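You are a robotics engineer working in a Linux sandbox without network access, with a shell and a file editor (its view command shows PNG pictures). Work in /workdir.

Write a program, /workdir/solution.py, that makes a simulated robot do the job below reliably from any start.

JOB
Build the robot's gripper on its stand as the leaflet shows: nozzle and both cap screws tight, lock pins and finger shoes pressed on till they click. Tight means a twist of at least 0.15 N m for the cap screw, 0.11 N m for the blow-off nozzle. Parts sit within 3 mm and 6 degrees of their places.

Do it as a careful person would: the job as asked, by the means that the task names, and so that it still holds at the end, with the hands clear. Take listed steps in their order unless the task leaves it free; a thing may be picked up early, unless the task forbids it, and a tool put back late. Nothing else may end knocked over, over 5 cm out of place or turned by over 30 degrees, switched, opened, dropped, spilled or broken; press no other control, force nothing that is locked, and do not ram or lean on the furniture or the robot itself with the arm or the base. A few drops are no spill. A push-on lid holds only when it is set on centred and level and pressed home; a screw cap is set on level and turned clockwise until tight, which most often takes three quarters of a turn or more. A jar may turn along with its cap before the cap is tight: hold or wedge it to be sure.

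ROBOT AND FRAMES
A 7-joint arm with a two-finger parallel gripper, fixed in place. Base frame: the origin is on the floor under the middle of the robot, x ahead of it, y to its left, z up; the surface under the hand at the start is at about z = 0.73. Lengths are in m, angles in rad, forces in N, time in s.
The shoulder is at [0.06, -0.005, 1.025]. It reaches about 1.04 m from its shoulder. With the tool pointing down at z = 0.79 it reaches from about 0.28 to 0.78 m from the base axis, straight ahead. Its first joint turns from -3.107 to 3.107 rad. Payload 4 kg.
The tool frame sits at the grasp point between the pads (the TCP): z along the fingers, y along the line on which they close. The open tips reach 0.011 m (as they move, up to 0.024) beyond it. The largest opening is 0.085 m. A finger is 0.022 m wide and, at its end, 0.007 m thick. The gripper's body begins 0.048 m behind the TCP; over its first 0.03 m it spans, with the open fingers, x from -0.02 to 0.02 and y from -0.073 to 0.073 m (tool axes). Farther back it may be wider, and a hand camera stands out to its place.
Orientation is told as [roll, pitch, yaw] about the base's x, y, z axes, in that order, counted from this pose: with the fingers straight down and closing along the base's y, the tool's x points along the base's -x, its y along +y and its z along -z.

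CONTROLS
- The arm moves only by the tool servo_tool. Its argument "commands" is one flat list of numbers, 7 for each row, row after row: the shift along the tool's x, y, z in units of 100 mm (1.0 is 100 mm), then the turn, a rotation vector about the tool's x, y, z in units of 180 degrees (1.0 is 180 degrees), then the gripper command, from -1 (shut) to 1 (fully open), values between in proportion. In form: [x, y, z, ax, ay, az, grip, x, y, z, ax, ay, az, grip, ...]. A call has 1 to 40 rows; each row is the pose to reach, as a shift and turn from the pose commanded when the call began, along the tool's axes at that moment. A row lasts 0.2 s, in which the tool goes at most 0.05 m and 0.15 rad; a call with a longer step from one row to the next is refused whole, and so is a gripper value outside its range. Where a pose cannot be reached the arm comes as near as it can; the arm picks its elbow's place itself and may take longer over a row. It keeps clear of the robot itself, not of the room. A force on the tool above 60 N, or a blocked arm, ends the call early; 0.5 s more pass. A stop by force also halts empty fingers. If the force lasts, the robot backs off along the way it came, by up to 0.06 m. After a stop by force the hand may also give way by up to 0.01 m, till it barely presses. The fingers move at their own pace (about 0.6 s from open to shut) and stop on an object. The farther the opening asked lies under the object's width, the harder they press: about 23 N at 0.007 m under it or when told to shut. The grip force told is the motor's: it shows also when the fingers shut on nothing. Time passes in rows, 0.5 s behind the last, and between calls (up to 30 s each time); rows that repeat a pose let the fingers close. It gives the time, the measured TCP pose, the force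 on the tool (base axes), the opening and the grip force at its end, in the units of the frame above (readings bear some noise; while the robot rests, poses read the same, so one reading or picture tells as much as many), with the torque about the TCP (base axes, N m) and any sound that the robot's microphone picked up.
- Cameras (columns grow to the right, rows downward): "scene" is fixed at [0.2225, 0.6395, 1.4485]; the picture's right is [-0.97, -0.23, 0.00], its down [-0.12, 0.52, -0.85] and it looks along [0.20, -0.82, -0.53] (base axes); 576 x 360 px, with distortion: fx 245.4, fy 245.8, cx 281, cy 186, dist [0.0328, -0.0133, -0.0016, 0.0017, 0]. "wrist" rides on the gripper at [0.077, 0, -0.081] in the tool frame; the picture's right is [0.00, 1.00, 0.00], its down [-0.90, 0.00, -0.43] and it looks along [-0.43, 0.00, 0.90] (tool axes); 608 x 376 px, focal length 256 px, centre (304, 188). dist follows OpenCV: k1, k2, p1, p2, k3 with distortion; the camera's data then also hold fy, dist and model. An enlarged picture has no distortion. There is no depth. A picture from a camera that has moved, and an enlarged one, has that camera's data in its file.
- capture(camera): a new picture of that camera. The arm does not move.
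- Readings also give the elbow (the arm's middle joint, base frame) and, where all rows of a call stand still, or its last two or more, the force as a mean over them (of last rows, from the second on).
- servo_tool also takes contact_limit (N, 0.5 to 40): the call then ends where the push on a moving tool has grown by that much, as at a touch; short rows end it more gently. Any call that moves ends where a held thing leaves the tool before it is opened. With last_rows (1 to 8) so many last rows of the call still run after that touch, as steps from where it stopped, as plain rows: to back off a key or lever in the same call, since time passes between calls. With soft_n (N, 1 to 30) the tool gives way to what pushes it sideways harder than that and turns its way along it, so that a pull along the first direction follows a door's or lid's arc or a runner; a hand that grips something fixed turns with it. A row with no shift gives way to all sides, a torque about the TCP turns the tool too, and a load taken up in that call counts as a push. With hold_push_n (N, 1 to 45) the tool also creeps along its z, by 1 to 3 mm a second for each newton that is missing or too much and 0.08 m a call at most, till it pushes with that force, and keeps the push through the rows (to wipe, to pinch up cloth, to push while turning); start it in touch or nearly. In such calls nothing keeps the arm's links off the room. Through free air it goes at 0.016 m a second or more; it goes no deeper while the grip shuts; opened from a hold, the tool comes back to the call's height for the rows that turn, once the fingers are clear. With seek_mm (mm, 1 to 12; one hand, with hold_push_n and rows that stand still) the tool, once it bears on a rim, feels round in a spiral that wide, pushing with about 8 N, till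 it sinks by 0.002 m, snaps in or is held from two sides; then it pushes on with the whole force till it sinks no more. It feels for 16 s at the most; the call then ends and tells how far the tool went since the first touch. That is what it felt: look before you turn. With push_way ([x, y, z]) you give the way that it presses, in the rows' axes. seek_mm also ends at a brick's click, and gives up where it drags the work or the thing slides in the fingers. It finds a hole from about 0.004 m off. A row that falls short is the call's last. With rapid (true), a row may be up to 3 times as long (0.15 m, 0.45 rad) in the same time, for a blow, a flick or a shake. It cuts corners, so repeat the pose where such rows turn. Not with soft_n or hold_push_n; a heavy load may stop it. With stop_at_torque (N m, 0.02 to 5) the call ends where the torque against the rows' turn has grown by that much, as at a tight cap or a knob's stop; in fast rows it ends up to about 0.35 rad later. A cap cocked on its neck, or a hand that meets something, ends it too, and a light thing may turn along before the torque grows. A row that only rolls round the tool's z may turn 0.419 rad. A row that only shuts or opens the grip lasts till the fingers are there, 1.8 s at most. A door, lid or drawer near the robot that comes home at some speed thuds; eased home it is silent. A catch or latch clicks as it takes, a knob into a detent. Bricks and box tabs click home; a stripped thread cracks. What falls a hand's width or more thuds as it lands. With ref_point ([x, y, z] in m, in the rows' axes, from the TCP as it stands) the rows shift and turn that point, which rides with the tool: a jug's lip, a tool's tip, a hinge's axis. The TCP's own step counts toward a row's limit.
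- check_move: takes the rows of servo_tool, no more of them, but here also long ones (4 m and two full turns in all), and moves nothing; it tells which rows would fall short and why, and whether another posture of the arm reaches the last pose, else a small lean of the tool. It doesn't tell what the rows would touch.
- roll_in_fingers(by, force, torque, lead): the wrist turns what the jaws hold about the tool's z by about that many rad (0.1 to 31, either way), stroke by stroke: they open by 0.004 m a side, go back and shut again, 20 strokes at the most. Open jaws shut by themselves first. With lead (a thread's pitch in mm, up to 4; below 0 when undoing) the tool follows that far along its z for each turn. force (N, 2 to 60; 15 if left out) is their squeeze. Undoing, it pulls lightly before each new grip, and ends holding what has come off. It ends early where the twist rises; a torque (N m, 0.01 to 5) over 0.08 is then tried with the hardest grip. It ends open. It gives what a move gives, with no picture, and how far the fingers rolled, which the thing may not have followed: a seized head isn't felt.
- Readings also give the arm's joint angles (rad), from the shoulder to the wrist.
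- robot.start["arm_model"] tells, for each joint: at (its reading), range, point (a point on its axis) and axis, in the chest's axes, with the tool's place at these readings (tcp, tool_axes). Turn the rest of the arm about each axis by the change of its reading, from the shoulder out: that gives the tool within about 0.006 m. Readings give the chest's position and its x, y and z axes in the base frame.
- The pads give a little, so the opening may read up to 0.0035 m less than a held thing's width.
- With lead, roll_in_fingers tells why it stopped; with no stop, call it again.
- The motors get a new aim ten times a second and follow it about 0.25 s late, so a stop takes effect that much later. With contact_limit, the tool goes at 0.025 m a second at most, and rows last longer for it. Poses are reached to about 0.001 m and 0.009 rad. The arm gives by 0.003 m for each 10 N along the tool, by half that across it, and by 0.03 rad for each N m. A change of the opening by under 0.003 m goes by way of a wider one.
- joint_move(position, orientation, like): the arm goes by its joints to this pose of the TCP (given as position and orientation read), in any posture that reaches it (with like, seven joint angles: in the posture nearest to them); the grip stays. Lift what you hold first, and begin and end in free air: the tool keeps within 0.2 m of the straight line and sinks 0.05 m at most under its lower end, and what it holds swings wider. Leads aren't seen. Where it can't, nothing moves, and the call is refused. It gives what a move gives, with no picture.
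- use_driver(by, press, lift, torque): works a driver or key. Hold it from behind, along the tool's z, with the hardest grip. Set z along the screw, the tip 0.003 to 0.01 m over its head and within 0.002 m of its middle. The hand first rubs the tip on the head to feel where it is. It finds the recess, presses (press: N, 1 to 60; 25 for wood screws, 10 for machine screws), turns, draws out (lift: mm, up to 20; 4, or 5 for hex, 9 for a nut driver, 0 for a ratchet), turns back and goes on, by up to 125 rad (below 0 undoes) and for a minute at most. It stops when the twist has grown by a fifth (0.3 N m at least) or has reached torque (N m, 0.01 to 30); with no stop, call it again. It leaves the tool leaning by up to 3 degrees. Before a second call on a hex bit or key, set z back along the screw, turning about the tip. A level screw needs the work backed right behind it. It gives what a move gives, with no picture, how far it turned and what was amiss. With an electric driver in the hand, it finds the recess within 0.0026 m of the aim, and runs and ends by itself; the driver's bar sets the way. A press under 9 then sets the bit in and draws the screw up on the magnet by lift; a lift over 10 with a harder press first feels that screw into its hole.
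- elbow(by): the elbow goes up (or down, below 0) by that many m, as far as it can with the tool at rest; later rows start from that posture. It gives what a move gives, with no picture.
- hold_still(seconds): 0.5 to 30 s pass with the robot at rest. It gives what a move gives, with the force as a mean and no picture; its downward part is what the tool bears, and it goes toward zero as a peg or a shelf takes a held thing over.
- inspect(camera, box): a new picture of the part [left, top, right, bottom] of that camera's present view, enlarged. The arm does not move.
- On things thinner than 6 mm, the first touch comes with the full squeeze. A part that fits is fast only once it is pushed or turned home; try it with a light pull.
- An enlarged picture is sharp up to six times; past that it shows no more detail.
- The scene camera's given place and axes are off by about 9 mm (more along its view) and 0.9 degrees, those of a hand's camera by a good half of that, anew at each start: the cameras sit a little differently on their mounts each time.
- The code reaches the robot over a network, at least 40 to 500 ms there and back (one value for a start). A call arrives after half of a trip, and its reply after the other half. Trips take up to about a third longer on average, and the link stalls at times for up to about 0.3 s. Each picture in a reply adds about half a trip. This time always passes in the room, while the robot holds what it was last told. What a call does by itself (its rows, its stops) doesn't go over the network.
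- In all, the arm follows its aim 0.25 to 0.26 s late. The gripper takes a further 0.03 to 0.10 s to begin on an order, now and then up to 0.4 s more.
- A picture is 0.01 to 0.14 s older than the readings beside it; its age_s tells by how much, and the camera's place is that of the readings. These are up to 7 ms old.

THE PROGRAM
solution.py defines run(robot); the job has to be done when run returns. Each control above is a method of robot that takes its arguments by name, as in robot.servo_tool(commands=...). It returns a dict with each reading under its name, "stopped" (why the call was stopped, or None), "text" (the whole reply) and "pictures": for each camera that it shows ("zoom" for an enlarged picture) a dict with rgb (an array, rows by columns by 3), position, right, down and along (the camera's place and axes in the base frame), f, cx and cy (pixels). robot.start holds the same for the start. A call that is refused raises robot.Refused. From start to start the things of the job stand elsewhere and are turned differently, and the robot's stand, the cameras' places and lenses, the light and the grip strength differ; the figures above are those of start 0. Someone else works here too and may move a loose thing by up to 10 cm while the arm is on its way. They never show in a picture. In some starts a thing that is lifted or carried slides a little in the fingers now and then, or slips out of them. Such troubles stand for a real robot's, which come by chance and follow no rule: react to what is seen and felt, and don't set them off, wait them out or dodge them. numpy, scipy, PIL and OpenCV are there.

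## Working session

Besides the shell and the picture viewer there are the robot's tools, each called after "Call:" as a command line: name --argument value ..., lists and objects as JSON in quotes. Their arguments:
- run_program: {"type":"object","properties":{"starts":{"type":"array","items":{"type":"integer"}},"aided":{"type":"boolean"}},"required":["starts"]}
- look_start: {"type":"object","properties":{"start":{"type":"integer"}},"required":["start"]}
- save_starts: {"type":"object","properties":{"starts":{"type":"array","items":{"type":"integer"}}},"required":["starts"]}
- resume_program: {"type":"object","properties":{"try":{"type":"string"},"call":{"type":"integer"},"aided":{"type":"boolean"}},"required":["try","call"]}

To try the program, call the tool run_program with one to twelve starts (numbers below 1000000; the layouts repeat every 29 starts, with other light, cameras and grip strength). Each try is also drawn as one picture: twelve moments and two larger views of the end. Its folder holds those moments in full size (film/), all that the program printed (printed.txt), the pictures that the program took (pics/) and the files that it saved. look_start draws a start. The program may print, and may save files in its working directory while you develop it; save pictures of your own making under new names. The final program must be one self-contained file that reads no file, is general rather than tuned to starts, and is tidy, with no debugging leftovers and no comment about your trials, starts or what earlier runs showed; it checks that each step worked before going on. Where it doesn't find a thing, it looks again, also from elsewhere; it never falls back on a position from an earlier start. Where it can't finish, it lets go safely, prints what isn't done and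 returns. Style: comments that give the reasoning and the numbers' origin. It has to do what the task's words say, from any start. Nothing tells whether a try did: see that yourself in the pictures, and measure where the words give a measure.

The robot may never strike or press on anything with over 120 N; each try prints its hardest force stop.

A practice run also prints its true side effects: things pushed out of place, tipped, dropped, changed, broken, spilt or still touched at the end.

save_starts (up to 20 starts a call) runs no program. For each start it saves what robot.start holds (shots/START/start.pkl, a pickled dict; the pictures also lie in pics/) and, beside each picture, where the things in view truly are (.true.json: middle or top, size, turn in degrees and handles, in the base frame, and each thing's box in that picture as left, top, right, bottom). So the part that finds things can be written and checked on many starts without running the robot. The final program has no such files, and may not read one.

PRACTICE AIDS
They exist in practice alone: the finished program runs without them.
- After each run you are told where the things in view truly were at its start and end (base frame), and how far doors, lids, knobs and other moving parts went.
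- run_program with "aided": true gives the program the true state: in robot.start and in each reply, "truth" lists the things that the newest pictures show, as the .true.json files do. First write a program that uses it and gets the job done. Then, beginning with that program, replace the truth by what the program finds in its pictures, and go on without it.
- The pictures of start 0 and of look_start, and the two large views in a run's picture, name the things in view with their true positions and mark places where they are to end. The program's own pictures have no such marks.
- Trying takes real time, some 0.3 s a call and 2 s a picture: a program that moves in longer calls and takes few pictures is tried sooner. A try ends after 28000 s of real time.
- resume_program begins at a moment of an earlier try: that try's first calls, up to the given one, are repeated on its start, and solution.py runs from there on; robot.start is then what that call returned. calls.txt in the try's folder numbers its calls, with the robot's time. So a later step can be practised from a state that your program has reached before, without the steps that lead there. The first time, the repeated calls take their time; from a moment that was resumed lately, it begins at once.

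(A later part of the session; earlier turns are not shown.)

```bash
cd /workdir; cat src/f_hand.py
```

```text
# ---------------------------------------------------------------- looking and handling

PARTS = {PLATE: 1, BODY: 1, NOZZLE: 1, SHOE: 2, SENSOR: 2, PIN: 2, FINGER: 2, SCREW: 2, DOWEL: 2}


class Held(Thing):
    """A part in the fingers, with its pose in the tool's frame."""

    def __init__(self, part, pose, centre, width, opening):
        super().__init__(part.shape, pose)
        self.part, self.centre, self.width, self.opening = part, centre, width, opening

    @property
    def grips(self):
        return Grips(self.centre, [inv(self.pose)], [self.width], [0.0])


def alike(pose, thing):
    """The key looks the same turned by half a turn; of the two poses, the one nearer to the thing's."""
    return pose @ turn(z=PI) if thing.shape is KEY and pose[:3, 0] @ thing.pose[:3, 0] < 0 else pose


class Eyes:
    """Finds the things with the wrist camera and keeps their places."""

    def __init__(self, robot):
        self.robot, self.arm = robot, Arm(robot)
        self.lens = robot.start["pictures"]["wrist"]
        self.camera = None
        self.things = []        # all that stands somewhere
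        self.loose = []         # the parts among them that are still to be mounted
        self.held = None
        self.lost = None        # a part that has fallen or been moved, and is not yet found
        self.random = np.random.default_rng(0)

    def others(self, thing):
        return [t for t in self.things if t is not thing]

    def forget(self, part):
        self.things, self.loose = self.others(part), [t for t in self.loose if t is not part]

    def go(self, T, opening=None):
        """Takes the tool through the air to T."""
        arm = self.arm
        for _ in range(3):
            widest = arm.width if self.held else max(opening or 0, arm.width)
            poses = path(arm.aim, T, arm.joints[6], widest, self.held, self.things)
            if poses is None:
                raise Trouble("there is no free way for the hand")
            arrived = arm.follow(poses + [T, T], opening)
            self.feel()
            if arm.raise_elbow(0.45 if arrived else 0.1):
                arrived = arrived and arm.move(T, rest=2)
            if arrived:
                return
        raise Trouble(f"the arm did not get there ({arm.stopped or 'it fell short'})")

    def feel(self):
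        """Checks that what was in the hand still is."""
        if self.held and self.arm.width < self.held.opening - 4:
            part = self.lost = self.held.part
            part.pose, self.held = self.arm.pose @ self.held.pose, None
            raise Trouble(f"the {part.shape.name} has left the fingers")

    def shoot(self, points=None, margin=0.0):
        """A picture from where the camera is: all of it, or enlarged round the points."""
        if points is None:
            picture = self.robot.capture(camera="wrist")["pictures"]["wrist"]
        else:
            local = carry(inv(self.arm.pose @ Camera.MOUNT @ self.camera.error), points)
            depth, size = np.maximum(local[:, 2:], 40), np.array(self.lens["rgb"].shape[1::-1])
            pixels = (self.lens["cx"], self.lens["cy"]) + self.lens["f"] * local[:, :2] / depth
            border = max(margin * self.lens["f"] / depth.mean(), 8)
            low = np.clip(pixels.min(0) - border, 0, size - 40)
            high = np.clip(pixels.max(0) + border, low + 40, size)
            picture = self.robot.inspect(camera="wrist", box=[int(x) for x in (*low, *high)])["pictures"]["zoom"]
        self.camera = self.camera or Camera(picture["rgb"])
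        return View(picture, self.camera, self.arm.width)

    def look(self, point, points, distance, lean=(0, 0, 0), up=None, margin=0.0):
        """Goes to look at a point and gives the view in a list, which is empty if there is no way to."""
        up = unit((point - SHOULDER) * (1, 1, 0)) if up is None else up
        for T in view_poses(point, distance, np.array(lean), up):
            if clearance(Thing(hand_shape(WIDEST, WIDEST), T), self.things) >= 25:
                self.go(T, WIDEST)
                return [self.shoot(points, margin)]
        return []

    def explore(self):
        """Finds the stand, the camera's error, and all the other things."""
        self.things, self.loose = [], []
        for azimuth in (-0.3, 0.4, -1.0, 1.1):
            outward = np.array([np.cos(azimuth), np.sin(azimuth), 0])
            T = next(view_poses(SHOULDER * (1, 1, 0) + BENCH * UP + 600 * outward, 520, np.zeros(3), outward))
            if not self.camera:
                self.arm.unfold(T)
            self.go(T, WIDEST)
            found = search(STAND, [self.shoot()], [], 1)
            if found and found[0].belief > 0.4:
                break
        else:
            raise Trouble("the stand is not to be seen")
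        self.stand = found[0]
        self.things.append(self.stand)
        views = self.calibrate()
        self.things.append(find_leaflet(views, self.stand, self.things))
        self.tray, self.key, self.holder = (self.find(shape, views) for shape in (TRAY, KEY, HOLDER))
        self.key_home = frame(self.key.pose[:3, 0], UP, carry(self.holder.pose, (0, 0, 34 - KEY_DEPTH)))
        # A part that stays hidden might be built over, so there are further looks from other places.
        for again in range(3):
            missing = {shape: count - sum(t.shape is shape for t in self.loose) for shape, count in PARTS.items()}
            if again and any(missing.values()):
                views = self.survey(vary=True)
            for shape, count in missing.items():
                self.loose += self.discover(shape, views, count)

    def calibrate(self):
        """Finds how the camera sits on its mount, from views of the stand that differ in all ways.

        Only views with the stand off their middle tell the camera's roll from the stand's turn, so
        a wide view and those of a survey count too. All of them are returned, the wide one first.
        """
        X, Y = self.stand.pose[:3, 0], self.stand.pose[:3, 1]
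        close, offsets, leeway = [], [], (20, 20, 5, 0.002, 0.002, 1)
        for distance, lean, up in ((340, 0.6 * Y, Y), (260, 0.35 * X, Y + 2 * X), (420, 0 * X, Y + 2 * X),
                                   (300, 0 * X, Y), (260, -0.35 * X, Y - 2 * X), (280, -0.35 * Y, Y)):
            for view in self.look(self.stand.middle, carry(self.stand.pose, STAND.corners), distance, lean, up, 18):
                close.append(view)
                offsets.append((view.hand.pose - self.arm.pose)[:3, 3])
        fit(self.stand, close, [], 14, leeway, calibrate=True)
        views = self.look(carry(self.stand.pose, (0, 190, 0)), None, 520, up=Y) + self.survey()
        if [fit(self.stand, close + views, [], reach, leeway, calibrate=True) for reach in (5, 2)][-1] < SURE:
            raise Trouble("the views of the stand do not agree")
        # The tool's readings, the camera's places and the bench's height differ by a millimetre or so.
        rise = (BENCH - self.stand.pose[2, 3]) * UP
        self.stand.pose = frame(self.stand.pose[:3, 0], UP, self.stand.pose[:3, 3] + rise)
        self.camera.rise += rise[2]
        self.arm.rebase(np.mean(offsets, axis=0) + rise)
        return views + close

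    def survey(self, spots=None, vary=False):
        """Views from above of these spots, or of all the bench round the stand; each overlaps the next by half."""
        if spots is None:
            spots = carry(self.stand.pose, [(x, y, 0) for row, y in enumerate((250, 90, -70, -230))
                                            for x in (-360, -160, 40, 240, 440)[::(-1) ** row]])
        field = np.array([(-210, -125, 0), (210, -125, 0), (210, 125, 0), (-210, 125, 0)]) @ self.stand.pose[:3, :3].T
        offset, lean = self.random.uniform(-1, 1, (2, 3)) * ((70, 70, 0), (0.3, 0.3, 0)) * vary
        return [view for spot in spots + offset
                for view in self.look(spot, spot + field, 440 - 50 * vary, lean, self.stand.pose[:3, 1])]

    def discover(self, shape, views, wanted, near=None):
        """Up to so many new things of a shape. Doubtful ones count only after a close look."""
        def allowed(point):
            # The job's things lie within half a metre of the stand, unless they have been moved or dropped.
            return any(np.linalg.norm((point - centre)[:2]) < radius
                       for centre, radius in ((self.stand.pose[:3, 3], 520), (near, 200)) if centre is not None)

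        kept = []
        for thing in search(shape, views, self.things, wanted, allowed)[:wanted + 3] if wanted else ():
            if len(kept) < wanted and all(np.linalg.norm(t.middle - thing.middle) > shape.radius / 2 for t in kept):
                others = list(self.things)
                self.things.append(thing)
                resting_pose = supported(thing, others)
                if thing.belief > SURE and thing.upright and gap(resting_pose, thing.pose)[0] < 4:
                    thing.pose = resting_pose
                    kept.append(thing)
                # What seems to float is a pattern on some other thing.
                elif self.examine(thing) and (clearance(thing, others, 4) < 4 or thing.belief > 0.65):
                    kept.append(thing)
                else:
                    self.forget(thing)
        return kept

    def find(self, shape, views=(), near=None):
        """A new thing of a shape: from these views, else round the point near, else anywhere."""
        found = self.discover(shape, views, 1)
        if not found and near is not None:
            spots = near * (1, 1, 0) + BENCH * UP + np.outer((-60, 0, 60), self.stand.pose[:3, 1] + self.stand.pose[:3, 0])
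            found = self.discover(shape, self.survey(spots), 1, near)
        found = found or self.discover(shape, self.survey(vary=True), 1, near)
        if not found:
            raise Trouble(f"the {shape.name} is not to be seen")
        return found[0]

    def close_views(self, thing, choice=0):
        """A view of the thing from above, and one from the side from which the least of it is hidden (choice 1: the other)."""
        middle, corners = thing.middle, carry(thing.pose, thing.shape.corners)
        distance, outward = 170 + 1.2 * thing.shape.radius, unit((middle - SHOULDER) * (1, 1, 0))
        points = thing.skin()[::7]

        def hidden(lean):
            eye = middle - unit(lean - UP) * distance
            return np.mean(cast(self.others(thing), eye, unit(points - eye))[0] < np.linalg.norm(points - eye, axis=1))

        side = sorted((0.55 * np.cross(UP, outward) * s + 0.15 * outward for s in (1, -1)), key=hidden)[choice]
        return [view for lean in (0 * side, side) for view in self.look(middle, corners, distance, lean, margin=16)]

    def measure(self, thing, views, others, rise=4.0):
        """Fits a thing that is about where it was thought to be, and up to rise higher or lower; it may lean."""
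        axis = thing.pose[:3, abs(thing.pose[2, :3]).argmax()]
        level, middle = abs(axis[2]) > 0.99, thing.middle
        upward = axis * np.sign(axis[2])
        squared = shift(*middle) @ turn(*unit(np.cross(upward, UP)) * angle_between(upward, UP)) @ shift(*-middle) @ thing.pose
        tries = []
        for tilt, pose in ((0.002, squared), (0.1, thing.pose))[not level:]:
            trial = Thing(thing.shape, pose, thing.placed)
            score = belief(trial, views, others, 4, leeway=(20, 20, rise, tilt, tilt, 1))
            # Resting straight is exact where it holds, so a lean has to be plain to be believed.
            doubt = 0.08 + (abs(trial.pose[2, :3]).max() > np.cos(0.035))
            tries.append((score - doubt * (level and tilt == 0.1), score, trial.pose))
        _, thing.belief, thing.pose = max(tries, key=lambda t: t[0])

    def measure_at_rest(self, thing, views, others):
        """Fits a loose thing. What is under it tells its height better than the views do, unless it is propped up."""
        self.measure(thing, views, others)
        resting_thing = Thing(thing.shape, supported(thing, others), thing.placed)
        sunk = (resting_thing.pose - thing.pose)[2, 3]
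        self.measure(resting_thing, views, others, rise=0.05)
        if resting_thing.belief > thing.belief * (0.7 if abs(sunk) < 2.5 or (sunk > 0 and thing.upright) else 1):
            thing.pose, thing.belief = resting_thing.pose, resting_thing.belief

    def examine(self, thing):
        """Looks closely at a loose thing and puts its pose right; tells whether it is there."""
        views, others = self.close_views(thing), self.others(thing)
        self.measure_at_rest(thing, views, others)
        for rival in search(thing.shape, views, others, 1)[:1] if thing.belief < 0.6 else ():
            if np.linalg.norm(rival.middle - thing.middle) < 40:
                self.measure_at_rest(rival, views, others)
                if rival.belief > thing.belief:
                    thing.pose, thing.belief = alike(rival.pose, thing), rival.belief
        if thing.shape is SHOE and thing.belief > 0.35:
            self.find_hollow(thing, views)
        return thing.belief > 0.35

    def find_hollow(self, shoe, views):
        """Tells a shoe's foot from its top, by a look at one of them."""
        poses = shoe.pose, shoe.pose @ shift(z=19) @ UPSIDE_DOWN
        for pose, reverse in (poses, poses[::-1]):
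            foot, inward = pose[:3, 3], pose[:3, 2]
            if abs(inward[2]) < 0.5:
                views = self.look(foot, carry(pose, SHOE.corners), 200, 0.9 * inward, margin=10)
            for view in views:
                eye = view.pose[:3, 3]
                free = cast(self.others(shoe), eye, unit(foot - eye)[None])[0][0] > np.linalg.norm(foot - eye)
                if free and unit(foot - eye) @ inward > 0.3:
                    shoe.pose = pose if hollow(pose, view) else reverse
                    return


class Hands(Eyes):
    """Takes parts up and sets them down."""

    def fetch(self, part, goal=None):
        """Takes a part in hand with a grip that suits the station that goal(things) gives, or any parking place.

        Returns the station and the grip. On the way the part may be set down and gripped anew.
        """
        misses = 0
        for _ in range(10):
            if misses > 3:
                break
            if not self.examine(part):
                self.find_again(part)
            others = self.others(part)
            # Every third miss gives a grip of another kind its chance.
            hops = misses % 3 < 2 and plan(resting(part, others), goal and goal(others), self)
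            last = hops and len(hops) == 1
            hops = hops or rescue(part, others, self.stand, self.random)
            if not hops or not self.pick(part, *hops[0][:2]):
                misses += 1
                continue
            _, grip, end = hops[0]
            if last:
                return end, grip
            self.lower(end, grip)
            self.release(end, grip)
            misses = 0
        raise Trouble(f"the {part.shape.name} could not be taken up")

    def find_again(self, part):
        """Looks for a part that is no longer where it was."""
        self.lost, self.things = part, self.others(part)
        found = self.find(part.shape, near=part.middle)
        part.pose, part.placed = alike(found.pose, part), False
        self.lost, self.things = None, self.others(found) + [part]
        self.examine(part)

    def reach(self, part, station, grip):
        """Brings the open fingers round a part. Gives the pose that they will leave it in, or None."""
        arm, (pose, tool, opening) = self.arm, station.choice(grip)
        self.go(tool @ shift(z=-HOVER), opening)
        # A last look, since someone may have moved the part while the arm was on its way.
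        view = self.shoot(carry(part.pose, part.shape.corners), 10)
        outline = Outline(part, view, station.things)
        if len(outline.points) > 15 and outline.agreement() < 0.15:
            return None
        arm.move(tool @ shift(z=-25), step=12, contact_limit=6)
        if arm.settle(tool @ shift(z=-20), contact_limit=6):
            if arm.follow([tool @ shift(z=-back) for back in (15, 11, 8, 6, 4, 2, 1, 0, 0, 0)], contact_limit=6):
                if gap(arm.pose, tool)[0] > 1.2:
                    arm.aim = arm.pose
                    arm.move(tool, rest=2, contact_limit=6)
        if gap(arm.pose, tool)[0] < 3:
            return pose
        arm.move(tool @ shift(z=-HOVER), step=12)
        return None

    def pick(self, part, station, grip):
        """Grips a part and lifts it free; tells whether that worked."""
        arm, grips, opening = self.arm, station.grips, station.choice(grip)[2]
        pose = self.reach(part, station, grip)
        if pose is None:
            return False
        arm.follow([arm.aim], 0)
        if grips.width[grip] - 4 < arm.width < opening - 2:
            self.held = Held(part, self.squared(inv(arm.pose) @ pose, grips, grip), grips.centre, grips.width[grip], arm.width)
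            self.things = self.others(part)
            lifted = arm.move(shift(*station.way * (station.depth + 8)) @ arm.aim, step=5, contact_limit=20)
            self.feel()
            if lifted:
                return True
        self.let_go(opening)
        return False

    @staticmethod
    def squared(seen, grips, grip):
        """A part's pose in the shut fingers: they centre and square it, and leave it three freedoms of six."""
        planned = inv(grips.poses[grip])
        centre = carry(planned, grips.centre)
        offset = (carry(seen, grips.centre) - centre) * (1, 0, 1)
        return shift(*centre + offset) @ turn(y=rotation_vector(seen @ inv(planned))[1]) @ shift(*-centre) @ planned

    def check_hold(self):
        """Looks whether the part has slid down in the fingers, and allows for it."""
        held = self.held
        view = self.shoot(carry(self.arm.pose @ held.pose, held.shape.corners), 10)
        tool = view.hand.pose
        part = Thing(held.shape, tool @ held.pose)
        agreement = fit(part, [view], self.things, 5, (0.1, 0.1, 5, 0.003, 0.003, 0.003))
        slide = (part.pose - tool @ held.pose)[2, 3]
        # One view places a small part to some 2 mm, so less than that is no slide.
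        if agreement > 0.4 and slide < -2:
            held.pose = inv(tool) @ shift(z=slide) @ tool @ held.pose

    def sight_tip(self):
        """Finds the held key's tip, which a small pivot in the fingers moves far.

        One view cannot tell its height from its place, so it first touches the tray.
        """
        arm, held, tray = self.arm, self.held, self.tray
        spots = carry(tray.pose, np.mgrid[-70:71:10, 30:51:10, 28:29].reshape(3, -1).T)
        room = np.minimum(np.min([t.distance(spots) for t in self.others(tray)], axis=0), 40)
        spots = spots[np.argsort(np.linalg.norm(spots - tray.middle, axis=1) / 100 - room)]
        stations = (Station(KEY, shift(*spot), 0, self.things, spins=12, grips=held.grips) for spot in spots[:6])
        station = next((s for s in stations if s.suits(0)), None)
        if station is None:
            return
        pose, tool, _ = station.choice(0)
        self.go(shift(z=25) @ tool)
        arm.move(shift(z=-10) @ tool, step=1.5, contact_limit=2)
        arm.press(-UP, 2, 4)
        self.feel()
        held.pose = held.pose @ shift(z=-self.height(station))
        arm.move(shift(z=25) @ arm.aim, rest=2)
        self.feel()
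        view = self.shoot((arm.pose @ held.pose)[None, :3, 3], 18)
        tip = find_tip(view.hand.pose @ held.pose, view)
        if tip is not None:
            self.move_tip(carry(inv(view.hand.pose), tip))

    def move_tip(self, tip):
        """Notes that the held key has pivoted about its handle till its tip is here in the tool's frame."""
        pose = self.held.pose
        self.held.pose = frame(pose[:3, 0], carry(pose, HOLDS[KEY][0]) - tip, tip)

    def tap(self, part, force):
        """Pushes on a part's top with the shut fingers; tells how much higher it is than its pose has it."""
        arm = self.arm
        station = Station(part.shape, part.pose, 0, self.others(part), usual_grips(part.shape).straight)
        tool = station.choice(best_grip(station))[1]
        tool = shift(z=part.skin()[:, 2].max() + tip_reach(0) - tool[2, 3]) @ tool
        self.go(shift(z=15) @ tool, 0)
        arm.move(shift(z=-10) @ tool, step=1.5, contact_limit=3)
        arm.press(-UP, force, 4 + force // 4)
        rise = (arm.pose - tool)[2, 3]
        arm.move(shift(z=30) @ arm.aim, step=10)
        return rise

    def height(self, station):
        """How far the held part still is from a station."""
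        return ((self.arm.pose @ self.held.pose) - station.pose)[:3, 3] @ station.way

    def lower(self, station, grip):
        """Brings the held part down to a station, into its hole if it has one."""
        arm, pose, way, depth = self.arm, station.choice(grip)[0], station.way, station.depth

        def tool(height):
            return shift(*way * height) @ pose @ inv(self.held.pose)

        if self.held.shape is KEY and depth:
            self.sight_tip()
        self.go(tool(depth + 20))
        if self.held.shape is not KEY:
            self.check_hold()
        arm.move(tool(depth + 5), step=6, contact_limit=5)
        arm.settle(tool(depth + 5), contact_limit=5)
        # Short rows keep the first touch gentle; the chamfers lead a part in from about half a mm off.
        arm.move(tool(-3), step=1.5, contact_limit=7)
        self.feel()
        entered = max(3.5, depth - 5) if depth else 6.0
        if depth and self.height(station) > entered:
            arm.press(-way, 5, 6)
        if depth and self.height(station) > entered:
            arm.press(-way, 10, 2, seek_mm=4)
        self.feel()
        if self.height(station) > entered:
            raise Trouble(f"the {self.held.shape.name} stays {self.height(station):.0f} mm above its place")
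        if depth > 6 and self.height(station) > 3:
            arm.press(-way, 10, 8)

    def let_go(self, opening):
        """Opens the fingers and draws them back."""
        arm = self.arm
        if self.held:
            self.held.part.pose, self.held.part.placed = arm.pose @ self.held.pose, True
            self.things.append(self.held.part)
        self.held = None
        arm.follow([shift(z=GIVE * max(arm.force[2], 0)) @ arm.aim], opening)       # else the arm would spring forward
        arm.move(arm.aim @ shift(z=-HOVER), step=12, contact_limit=15)

    def release(self, station, grip):
        """Lets go at a station; in a hole of the tray the part slides to the bottom."""
        part = self.held.part
        self.let_go(station.choice(grip)[2])
        if station.depth and self.tray.distance(station.pose[None, :3, 3])[0] < 0:
            part.pose = supported(Thing(part.shape, station.choice(grip)[0]), [self.tray])

    def set_down(self):
        """Parks the held part: upright if the grip allows, else on the bench as it hangs."""
        held, stand = self.held, self.stand
        hanging = self.arm.pose @ held.pose
        for stations in (parking(held.shape, self, self.things, grips=held.grips),
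                         on_the_bench(held.shape, shift(*-hanging[:3, 3]) @ hanging, free_spots(held.shape, stand, self.things),
                                      self.things, spins=1, grips=held.grips)):
            for station in sorted(stations, key=lambda s: s.cost.min()):
                if station.suits(0):
                    self.lower(station, 0)
                    return self.release(station, 0)
        raise Trouble(f"there is no place to set the {held.shape.name} down")

    def free_hand(self):
        """After trouble: sets down what is held and takes the hand up, as far as that can be done."""
        arm = self.arm
        for _ in range(3):
            try:
                arm.aim = arm.pose
                if not self.held:
                    return self.let_go(min(arm.width + 8, WIDEST))
                arm.move(shift(z=25) @ arm.aim, step=3, contact_limit=20)
                self.feel()
                return self.set_down()
            except (Trouble, self.robot.Refused):
                pass
        # With no way to a free place, the part goes straight down till it bears on something.
        arm.move(shift(z=BENCH - arm.pose[2, 3]) @ arm.pose, step=3, contact_limit=5)
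        self.let_go(min(arm.width + 8, WIDEST))
```

```bash
cd /workdir; cat src/e_plan.py
```

```text
# ---------------------------------------------------------------- planning

HOVER = 45.0        # the empty hand comes to a grip straight along its fingers from this far
KEY_DEPTH = 30.0    # so far the key goes into its holder
LEANS = np.radians([0] + [s * a for a in (8, 15, 22, 30, 38, 45, 52, 58, 65, 72, 90, 118, 152) for s in (1, -1)])
# Per part: the middle of the faces to grip, how far the tips go past it, how far the pads may
# sit to one side, and the part's width along its y and, if it can be gripped so, along its x.
HOLDS = {PLATE: ((15.5, 0, 8.5), 5.5, 28, [54]), BODY: ((0, 0, 33), 5.5, 14, [44]),
         FINGER: ((-13, 0, 34), 8, 7, [24, 12]), SHOE: ((0, 0, 11), 6, 7, [24, 16]),
         KEY: ((0, 0, 114), 12, 7, [18, 72]), DOWEL: ((0, 0, 21), 7, 7, [10]), SCREW: ((0, 0, 22), 7, 7, [13]),
         NOZZLE: ((0, 0, 54), 9, 7, [20]), SENSOR: ((0, 0, 34), 7, 7, [14]), PIN: ((0, 0, 28), 5, 7, [16])}


def clearance(mover, things, enough=30.0):
    """The least distance from a moving thing to the bench and to the things, up to enough."""
    least = min(enough, carry(mover.pose, mover.shape.corners)[:, 2].min() - BENCH)
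    rough = mover.distance(np.reshape([t.middle for t in things], (-1, 3))) - [t.shape.radius for t in things]
    for index in np.argsort(rough):
        for a, b, points in ((mover, things[index], things[index].shape.skin), (things[index], mover, mover.shape.corners)):
            if rough[index] < least and least > 0:
                least = a.shape.nearest(carry(inv(a.pose) @ b.pose, points), least)
    return least


class Grips:
    """Ways to hold a shape round a centre: the tool's poses in the shape's frame, the widths and the costs."""

    def __init__(self, centre, poses, width, cost):
        self.centre, self.poses, self.width, self.cost = (np.array(x) for x in (centre, poses, width, cost))
        self.straight, self.steep = self.poses[:, 2, 2] < -0.999, self.poses[:, 2, 2] < -0.85       # up to 30 degrees
        self.centred = self.straight & (abs(self.poses[:, :2, 3] - self.centre[:2]).max(1) < 0.1)
        self.corners = np.array([carry(pose, hand_shape(width, width + 6).corners)
                                 for pose, width in zip(self.poses, self.width)], np.float32)


@functools.lru_cache(None)
def usual_grips(shape):
    centre, depth, play, widths = HOLDS[shape]
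    ways = [(0, widths[0])] if shape.spins else [(k * PI / 2 + half, width) for k, width in enumerate(widths)
                                                 for half in (0, PI)]
    return Grips(centre, *zip(*[
        (shift(*centre) @ turn(z=yaw) @ turn(y=lean + PI) @ shift(aside * play, 0, depth + deeper - tip_reach(width)),
         width, 0.3 * (lean != 0) + 0.5 * abs(aside) + 0.2 * abs(deeper) + 0.2 * (width != widths[0]))
        for yaw, width in ways for lean in LEANS for aside in (0, 0.55, -0.55, 1, -1)
        for deeper in (0, -1.5, -3, -5, -8, 3) if depth + deeper >= 2]))


def room_to_grip(tool, width, opening, things):
    """The least room, up to 4 mm, that the hand has as it comes to a grip and shuts."""
    room = 4.0
    for back in (0, 14, 30, HOVER):
        if room > 0:
            room = clearance(Thing(hand_shape(width, opening), tool @ shift(z=-back)), things, room)
    return room


class Station:
    """A pose at which a part can rest, with the cost of each way to hold it there.

    depth is how far the part slides in to get there. The costs leave out the things round about
    till confirm has looked at them.
    """

    def __init__(self, shape, pose, depth, things, allowed=True, spins=None, grips=None):
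        self.shape, self.pose, self.depth, self.things, self.grips = shape, pose, depth, things, grips or usual_grips(shape)
        spins = spins or (24 if shape.spins else 2 if shape is SHOE else 1)         # turns that change nothing
        self.poses = np.array([pose @ turn(z=2 * PI * k / spins) for k in range(spins)])
        self.way = pose[:3, 2] if pose[2, 2] > 0.6 else UP                          # the way out
        tools = self.poses[:, None] @ self.grips.poses
        lowest = np.array([(self.grips.corners @ P[2, :3].astype(np.float32)).min(1) + P[2, 3] for P in self.poses])
        tilt, roll = np.arccos(np.clip(-tools[..., 2, 2], -1, 1)), abs(tools[..., 2, 1])
        self.cost = (strain(tools) + strain(tools @ shift(z=-HOVER)) + strain(shift(*self.way * (depth + 20)) @ tools)) / 3
        self.cost += tilt ** 2 + 4 * roll
        self.cost[(lowest < BENCH + 0.5) | (tilt > 1.3) | (roll > 0.3) | np.logical_not(allowed)] = np.inf
        self.openings, self.unsettled = {}, np.ones(self.cost.shape, bool)

    def choice(self, grip):
        """The part's and the tool's pose, and the opening to come and go with."""
        spin = self.cost[:, grip].argmin()
        return self.poses[spin], self.poses[spin] @ self.grips.poses[grip], self.openings.get((spin, grip))

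    def confirm(self, grip):
        """Settles the cost of a grip among the things; tells whether it was settled before."""
        width, settled = self.grips.width[grip], True
        while np.isfinite(self.cost[:, grip].min()) and self.choice(grip)[2] is None:
            settled, spin, (pose, tool, _) = False, self.cost[:, grip].argmin(), self.choice(grip)
            prices = [(np.inf, width)]
            proven = len(self.grips.cost) == 1
            if proven or clearance(Thing(hand_shape(width + 1, width + 12), tool), [Thing(self.shape, pose)]) > 0.2:
                # Wide open fingers forgive a poor aim, narrow ones fit into tight places.
                for opening, price in ((width + 12, 0.0), (width + 6, 0.4)):
                    if min(prices)[0] > 0.4:
                        room = room_to_grip(tool, width, opening, self.things)
                        prices.append((price + 0.3 * (4 - room) if room >= 0.5 else np.inf, opening))
            price, self.openings[spin, grip] = min(prices)
            self.cost[spin, grip] += price
            self.unsettled[spin, grip] = False
            if len(self.openings) > 2500:           # so many blocked grips leave little hope for the others
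                self.cost[self.unsettled] = np.inf
        return settled

    def suits(self, grip):
        self.confirm(grip)
        return bool(np.isfinite(self.cost[:, grip].min()))


def route(stations, goals=1):
    """The cheapest chain of (station, grip, next station) from the first station to one of the last goals, or None."""
    while goals:
        best = np.array([station.cost.min(0) for station in stations], np.float32)
        pairs = best[:, None] + (best + stations[0].grips.cost.astype(np.float32))
        length, before = dijkstra(pairs.min(2) + 4.0, indices=0, return_predecessors=True)     # 4 for each new grip
        hops, b = [], len(stations) - goals + length[-goals:].argmin()
        if not np.isfinite(length[b]):
            break
        while b:
            hops.insert(0, (stations[before[b]], pairs[before[b], b].argmin(), stations[b]))
            b = before[b]
        if all([station.confirm(grip) for a, grip, b in hops for station in (a, b)]):
            return hops
    return None


def best_grip(station):
    """The cheapest grip at a station."""
    hops = route([station, station])
    if not hops:
        raise Trouble(f"the fingers do not get to the {station.shape.name}")
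    return hops[0][1]


def free_spots(shape, stand, things):
    """The two roomiest and handiest places on the bench before the stand."""
    spots = carry(stand.pose, np.mgrid[-300:381:40, -230:-100:40, 0:1].reshape(3, -1).T)
    room = np.min([t.distance(spots + 10 * UP) for t in things], axis=0) - np.hypot(*(shape.high.max(0) - shape.middle)[:2])
    price = np.maximum(90 - room, 0) + abs(np.linalg.norm((spots - SHOULDER)[:, :2], axis=1) - 500) / 4
    spots = [spots[k] for k in np.argsort(price) if room[k] > 15]
    return spots[:1] + [spot for spot in spots if np.linalg.norm(spot - spots[0]) > 150][:1]


def on_the_bench(shape, rest, spots, things, **options):
    """Stations at these spots for a shape that rests like this, turned all ways."""
    rest = at_rest(shape, rest @ shift(*-shape.middle))
    return [Station(shape, shift(*spot) @ turn(z=yaw) @ rest, 0, things, **options)
            for spot in spots for yaw in np.arange(0, 2 * PI, PI / 4)]


def parking(shape, site, things, **options):
    """Stations at which to set a part down for a while: the key's holder, the tray's holes for thin parts, else the bench."""
    if shape is KEY:
        stations = [Station(KEY, site.key_home @ turn(z=k * PI / 4), KEY_DEPTH, things, **options) for k in range(8)]
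        for station in stations[1:]:
            station.cost += 1           # it should end as it stood at first
        return stations
    if shape.name not in TRAY_HOLES:
        return on_the_bench(shape, np.eye(4), free_spots(shape, site.stand, things), things, **options)
    # A part that is 6 mm in its hole slides down the rest by itself.
    tops = [site.tray.pose @ shift(x, y, 28) for x, y in TRAY_HOLES[shape.name][0]]
    return [Station(shape, top @ shift(z=-6), 6, things, **options) for top in tops
            if clearance(Thing(shape, top), [t for t in things if t is not site.tray]) > 3]


def resting(part, things):
    """The station at which a part rests now; its depth is how far the part must rise to come free."""
    way = part.pose[:3, 2] if part.pose[2, 2] > 0.6 else UP
    depth = next((d for d in range(0, 46, 3)
                  if clearance(Thing(part.shape, shift(*way * (d + 2)) @ part.pose), things, 1) >= 1), 45)
    return Station(part.shape, part.pose, depth, things)


def plan(start, goal, site):
    """The hops from start to goal, by way of parking places if need be. With no goal, any of these will do."""
    hops = route([start, goal]) if goal else None
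    if not hops:
        upright = parking(start.shape, site, start.things)
        goals = [goal] if goal else upright
        hops = route([start, *upright * bool(goal), *goals], len(goals))
    if not hops:
        spots = free_spots(start.shape, site.stand, start.things)[:1]
        lying = [station for rest in SIGNS[start.shape][3] if abs(rest[2, 2]) < 0.3
                 for station in on_the_bench(start.shape, rest, spots, start.things)]
        hops = route([start, *lying, *upright * bool(goal), *goals], len(goals))
    return hops


def pinch(part, things, random):
    """For a part that no usual grip gets at: a station with any grip that lifts it, or None.

    Grips are drawn at random and the best of them are varied. They may use a pad's corner alone,
    or come askew, for the shutting fingers turn a loose part square.
    """
    shape = part.shape
    skin = shape.surface(max(0.7, shape.radius / 40))

    def under_pads(tips, border):
        local = carry(inv(tips), skin)
        inside = np.minimum(11 - abs(local[:, 0]), -local[:, 2])
        return local[inside > -border], inside[inside > -border]

    def judge(numbers, to_beat):
        yaw, lean, roll, x, z, play = numbers
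        tips = inv(part.pose) @ shift(*part.middle) @ turn(z=yaw) @ turn(y=PI + lean) @ turn(x=roll) @ shift(x, 0, z)
        across = tips[:3, 1]
        normal = unit(across * ((1, 1, 0) if shape.spins and abs(across[2]) < 0.7 else abs(across) == abs(across).max()))
        askew, points = angle_between(across, normal), under_pads(tips, 1)[0]
        if askew > 0.65 or abs(roll) > 0.3 or not len(points):
            return np.inf, None
        low, high = points.min(0), points.max(0)
        centre, opening = carry(tips, (low + high) / 2), round(high[1] - low[1] + 2 * play)
        tips = tips @ shift(y=(low[1] + high[1]) / 2)
        square = shift(*centre) @ turn(*unit(np.cross(across, normal)) * askew) @ shift(*-centre) @ tips
        points, inside = under_pads(square, 0)
        if not len(points) or max(opening, np.ptp(points[:, 1])) > WIDEST:
            return np.inf, None
        y = points[:, 1]
        width, ends = round(np.ptp(y)), (y > y.max() - 0.1, y < y.min() + 0.1)
        grip = square @ shift(0, (y.max() + y.min()) / 2, -tip_reach(width))
        tool = part.pose @ tips @ shift(z=-tip_reach(width))
        # Each margin guards against an aim that is off by a millimetre or so.
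        margins = [min(inside[end].max() for end in ends) - 2.5, play - 1]
        lever = np.linalg.norm((carry(part.pose, centre) - part.middle)[:2])
        cost = (strain(np.array([tool, tool @ shift(z=-HOVER), shift(z=HOVER) @ tool])).mean() + 0.3 * lean ** 2
                + 2 * askew + lever / 40 + 3 * np.exp(-np.array(margins)).sum())
        if cost >= to_beat or clearance(Thing(hand_shape(opening, opening), tool), [part]) < 1:
            return np.inf, None
        margins.append(room_to_grip(tool, width, opening, things))
        return cost + 3 * np.exp(-margins[-1]), (min(margins), tool, grip, centre, width, opening)

    spread = np.array([PI, 1.2, 0.2, 11 + shape.radius / 3, shape.radius / 2 + 6, 2])
    draws = spread * random.uniform(-1, 1, (2000, 6)) + (0, 0, 0, 0, 0, 3.5)
    results = []
    for cost, numbers in sorted(((judge(n, 20)[0], n) for n in draws), key=lambda draw: draw[0])[:8]:
        for share in np.geomspace(0.15, 0.01, 160):
            trial = numbers + share * spread * random.normal(size=6) * (0.5, 1, 3, 1, 1, 2) * (random.random(6) < 0.5)
            cost, numbers = min((cost, numbers), (judge(trial, cost)[0], trial), key=lambda draw: draw[0])
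        results.append(judge(numbers, np.inf))
    results = [result for result in results if result[1] and result[1][0] > 0.3]
    if not results:
        return None
    _, tool, grip, centre, width, opening = min(results, key=lambda result: result[0])[1]
    station = Station(shape, tool @ inv(grip), resting(part, things).depth, things, spins=1,
                      grips=Grips(centre, [grip], [width], [0.0]))
    station.cost[:], station.openings, station.way = 0.0, {(0, 0): opening}, UP
    return station


def rescue(part, things, stand, random):
    """The hop that takes a part from a tight or far place to a free one, resting as it does now; or None."""
    start = pinch(part, things, random)
    for pose in (part.pose, start.pose) if start else ():
        ends = on_the_bench(part.shape, shift(*-pose[:3, 3]) @ pose, free_spots(part.shape, stand, things), things,
                            spins=1, grips=start.grips)
        if hops := route([start, *ends], len(ends)):
            return hops
    return None


def path(A, B, roll, opening, held, things):
    """Poses that take the tool from A to B clear of the things, or None. held has its pose in the tool's frame."""
    movers = [Thing(hand_shape(round(opening), round(opening)), np.eye(4)), *([held] if held else [])]

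    def room(T, enough):
        return min(clearance(Thing(m.shape, T @ m.pose), things, enough) for m in movers)

    def raised(T, height):
        lowest = min(carry(T @ m.pose, m.shape.corners)[:, 2].min() for m in movers)
        outward = unit((T[:3, 3] - SHOULDER) * (1, 1, 0))
        tries = (shift(*UP * max(BENCH + height - lowest, 0) + outward * k * s) @ T for k in range(0, 200, 15) for s in (-1, 1))
        return next((U for U in tries if np.isfinite(joints_for(U, np.inf)).all()), T)

    best, chosen = -np.inf, None
    ends = [(T, min(room(T, 20), 20)) for T in (A, B)]
    # A part that has not been seen yet is 85 mm tall at the most, so only short ways stay lower.
    for height in (0, 95, 140, 190, 240, 300)[gap(A, B)[0] > 70:]:
        up, over = raised(A, height), raised(B, height)
        over = over if np.isfinite(strain(over)) else B
        poses = (straight(A, up, 35) + [up]) * (gap(A, up)[0] > 1) + swing(up, over, roll)
        poses += swing(over, B) if gap(over, B)[0] > 1 else []
        worst = np.inf
        for T in [T for P, Q in zip([A] + poses, poses) for T in straight(P, Q, 18)]:
            # The arm cuts corners, so 20 mm are wanted, less only near ends that have less.
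            wanted = min(20, *(have + 0.15 * gap(end, T)[0] - 2 for end, have in ends))
            worst = min(worst, room(T, wanted + 1) - wanted, room(T, 1.0) * 100)
            if worst < best:
                break
        if worst > best:
            best, chosen = worst, poses
        if best >= 0:
            break
    return chosen if best > -10 else None


def view_poses(point, distance, lean, up):
    """Tool poses from which the camera sees the point above the fingers, the nearest to the wish first.

    lean is how far the line of sight goes sideways for each mm down; up is the way that the picture's top points.
    """
    outward = unit((point - SHOULDER) * (1, 1, 0))
    changes = itertools.product(np.arange(-0.5, 1.2, 0.1), np.arange(-0.9, 0.91, 0.3), (1, 0.85, 0.7, 1.3))
    for tilt, roll, share in sorted(changes, key=lambda c: abs(c[0]) + 0.5 * abs(c[1]) + 1.5 * abs(1 - c[2])):
        along = unit(np.tan(tilt) * outward + lean - UP)
        camera = frame(np.cross(along, up), along, point - along * max(distance * share, min(distance, 200)))
        T = camera @ turn(z=roll) @ turn(x=-0.15) @ inv(Camera.MOUNT)
        if strain(T) < 0.6:
            yield T
```

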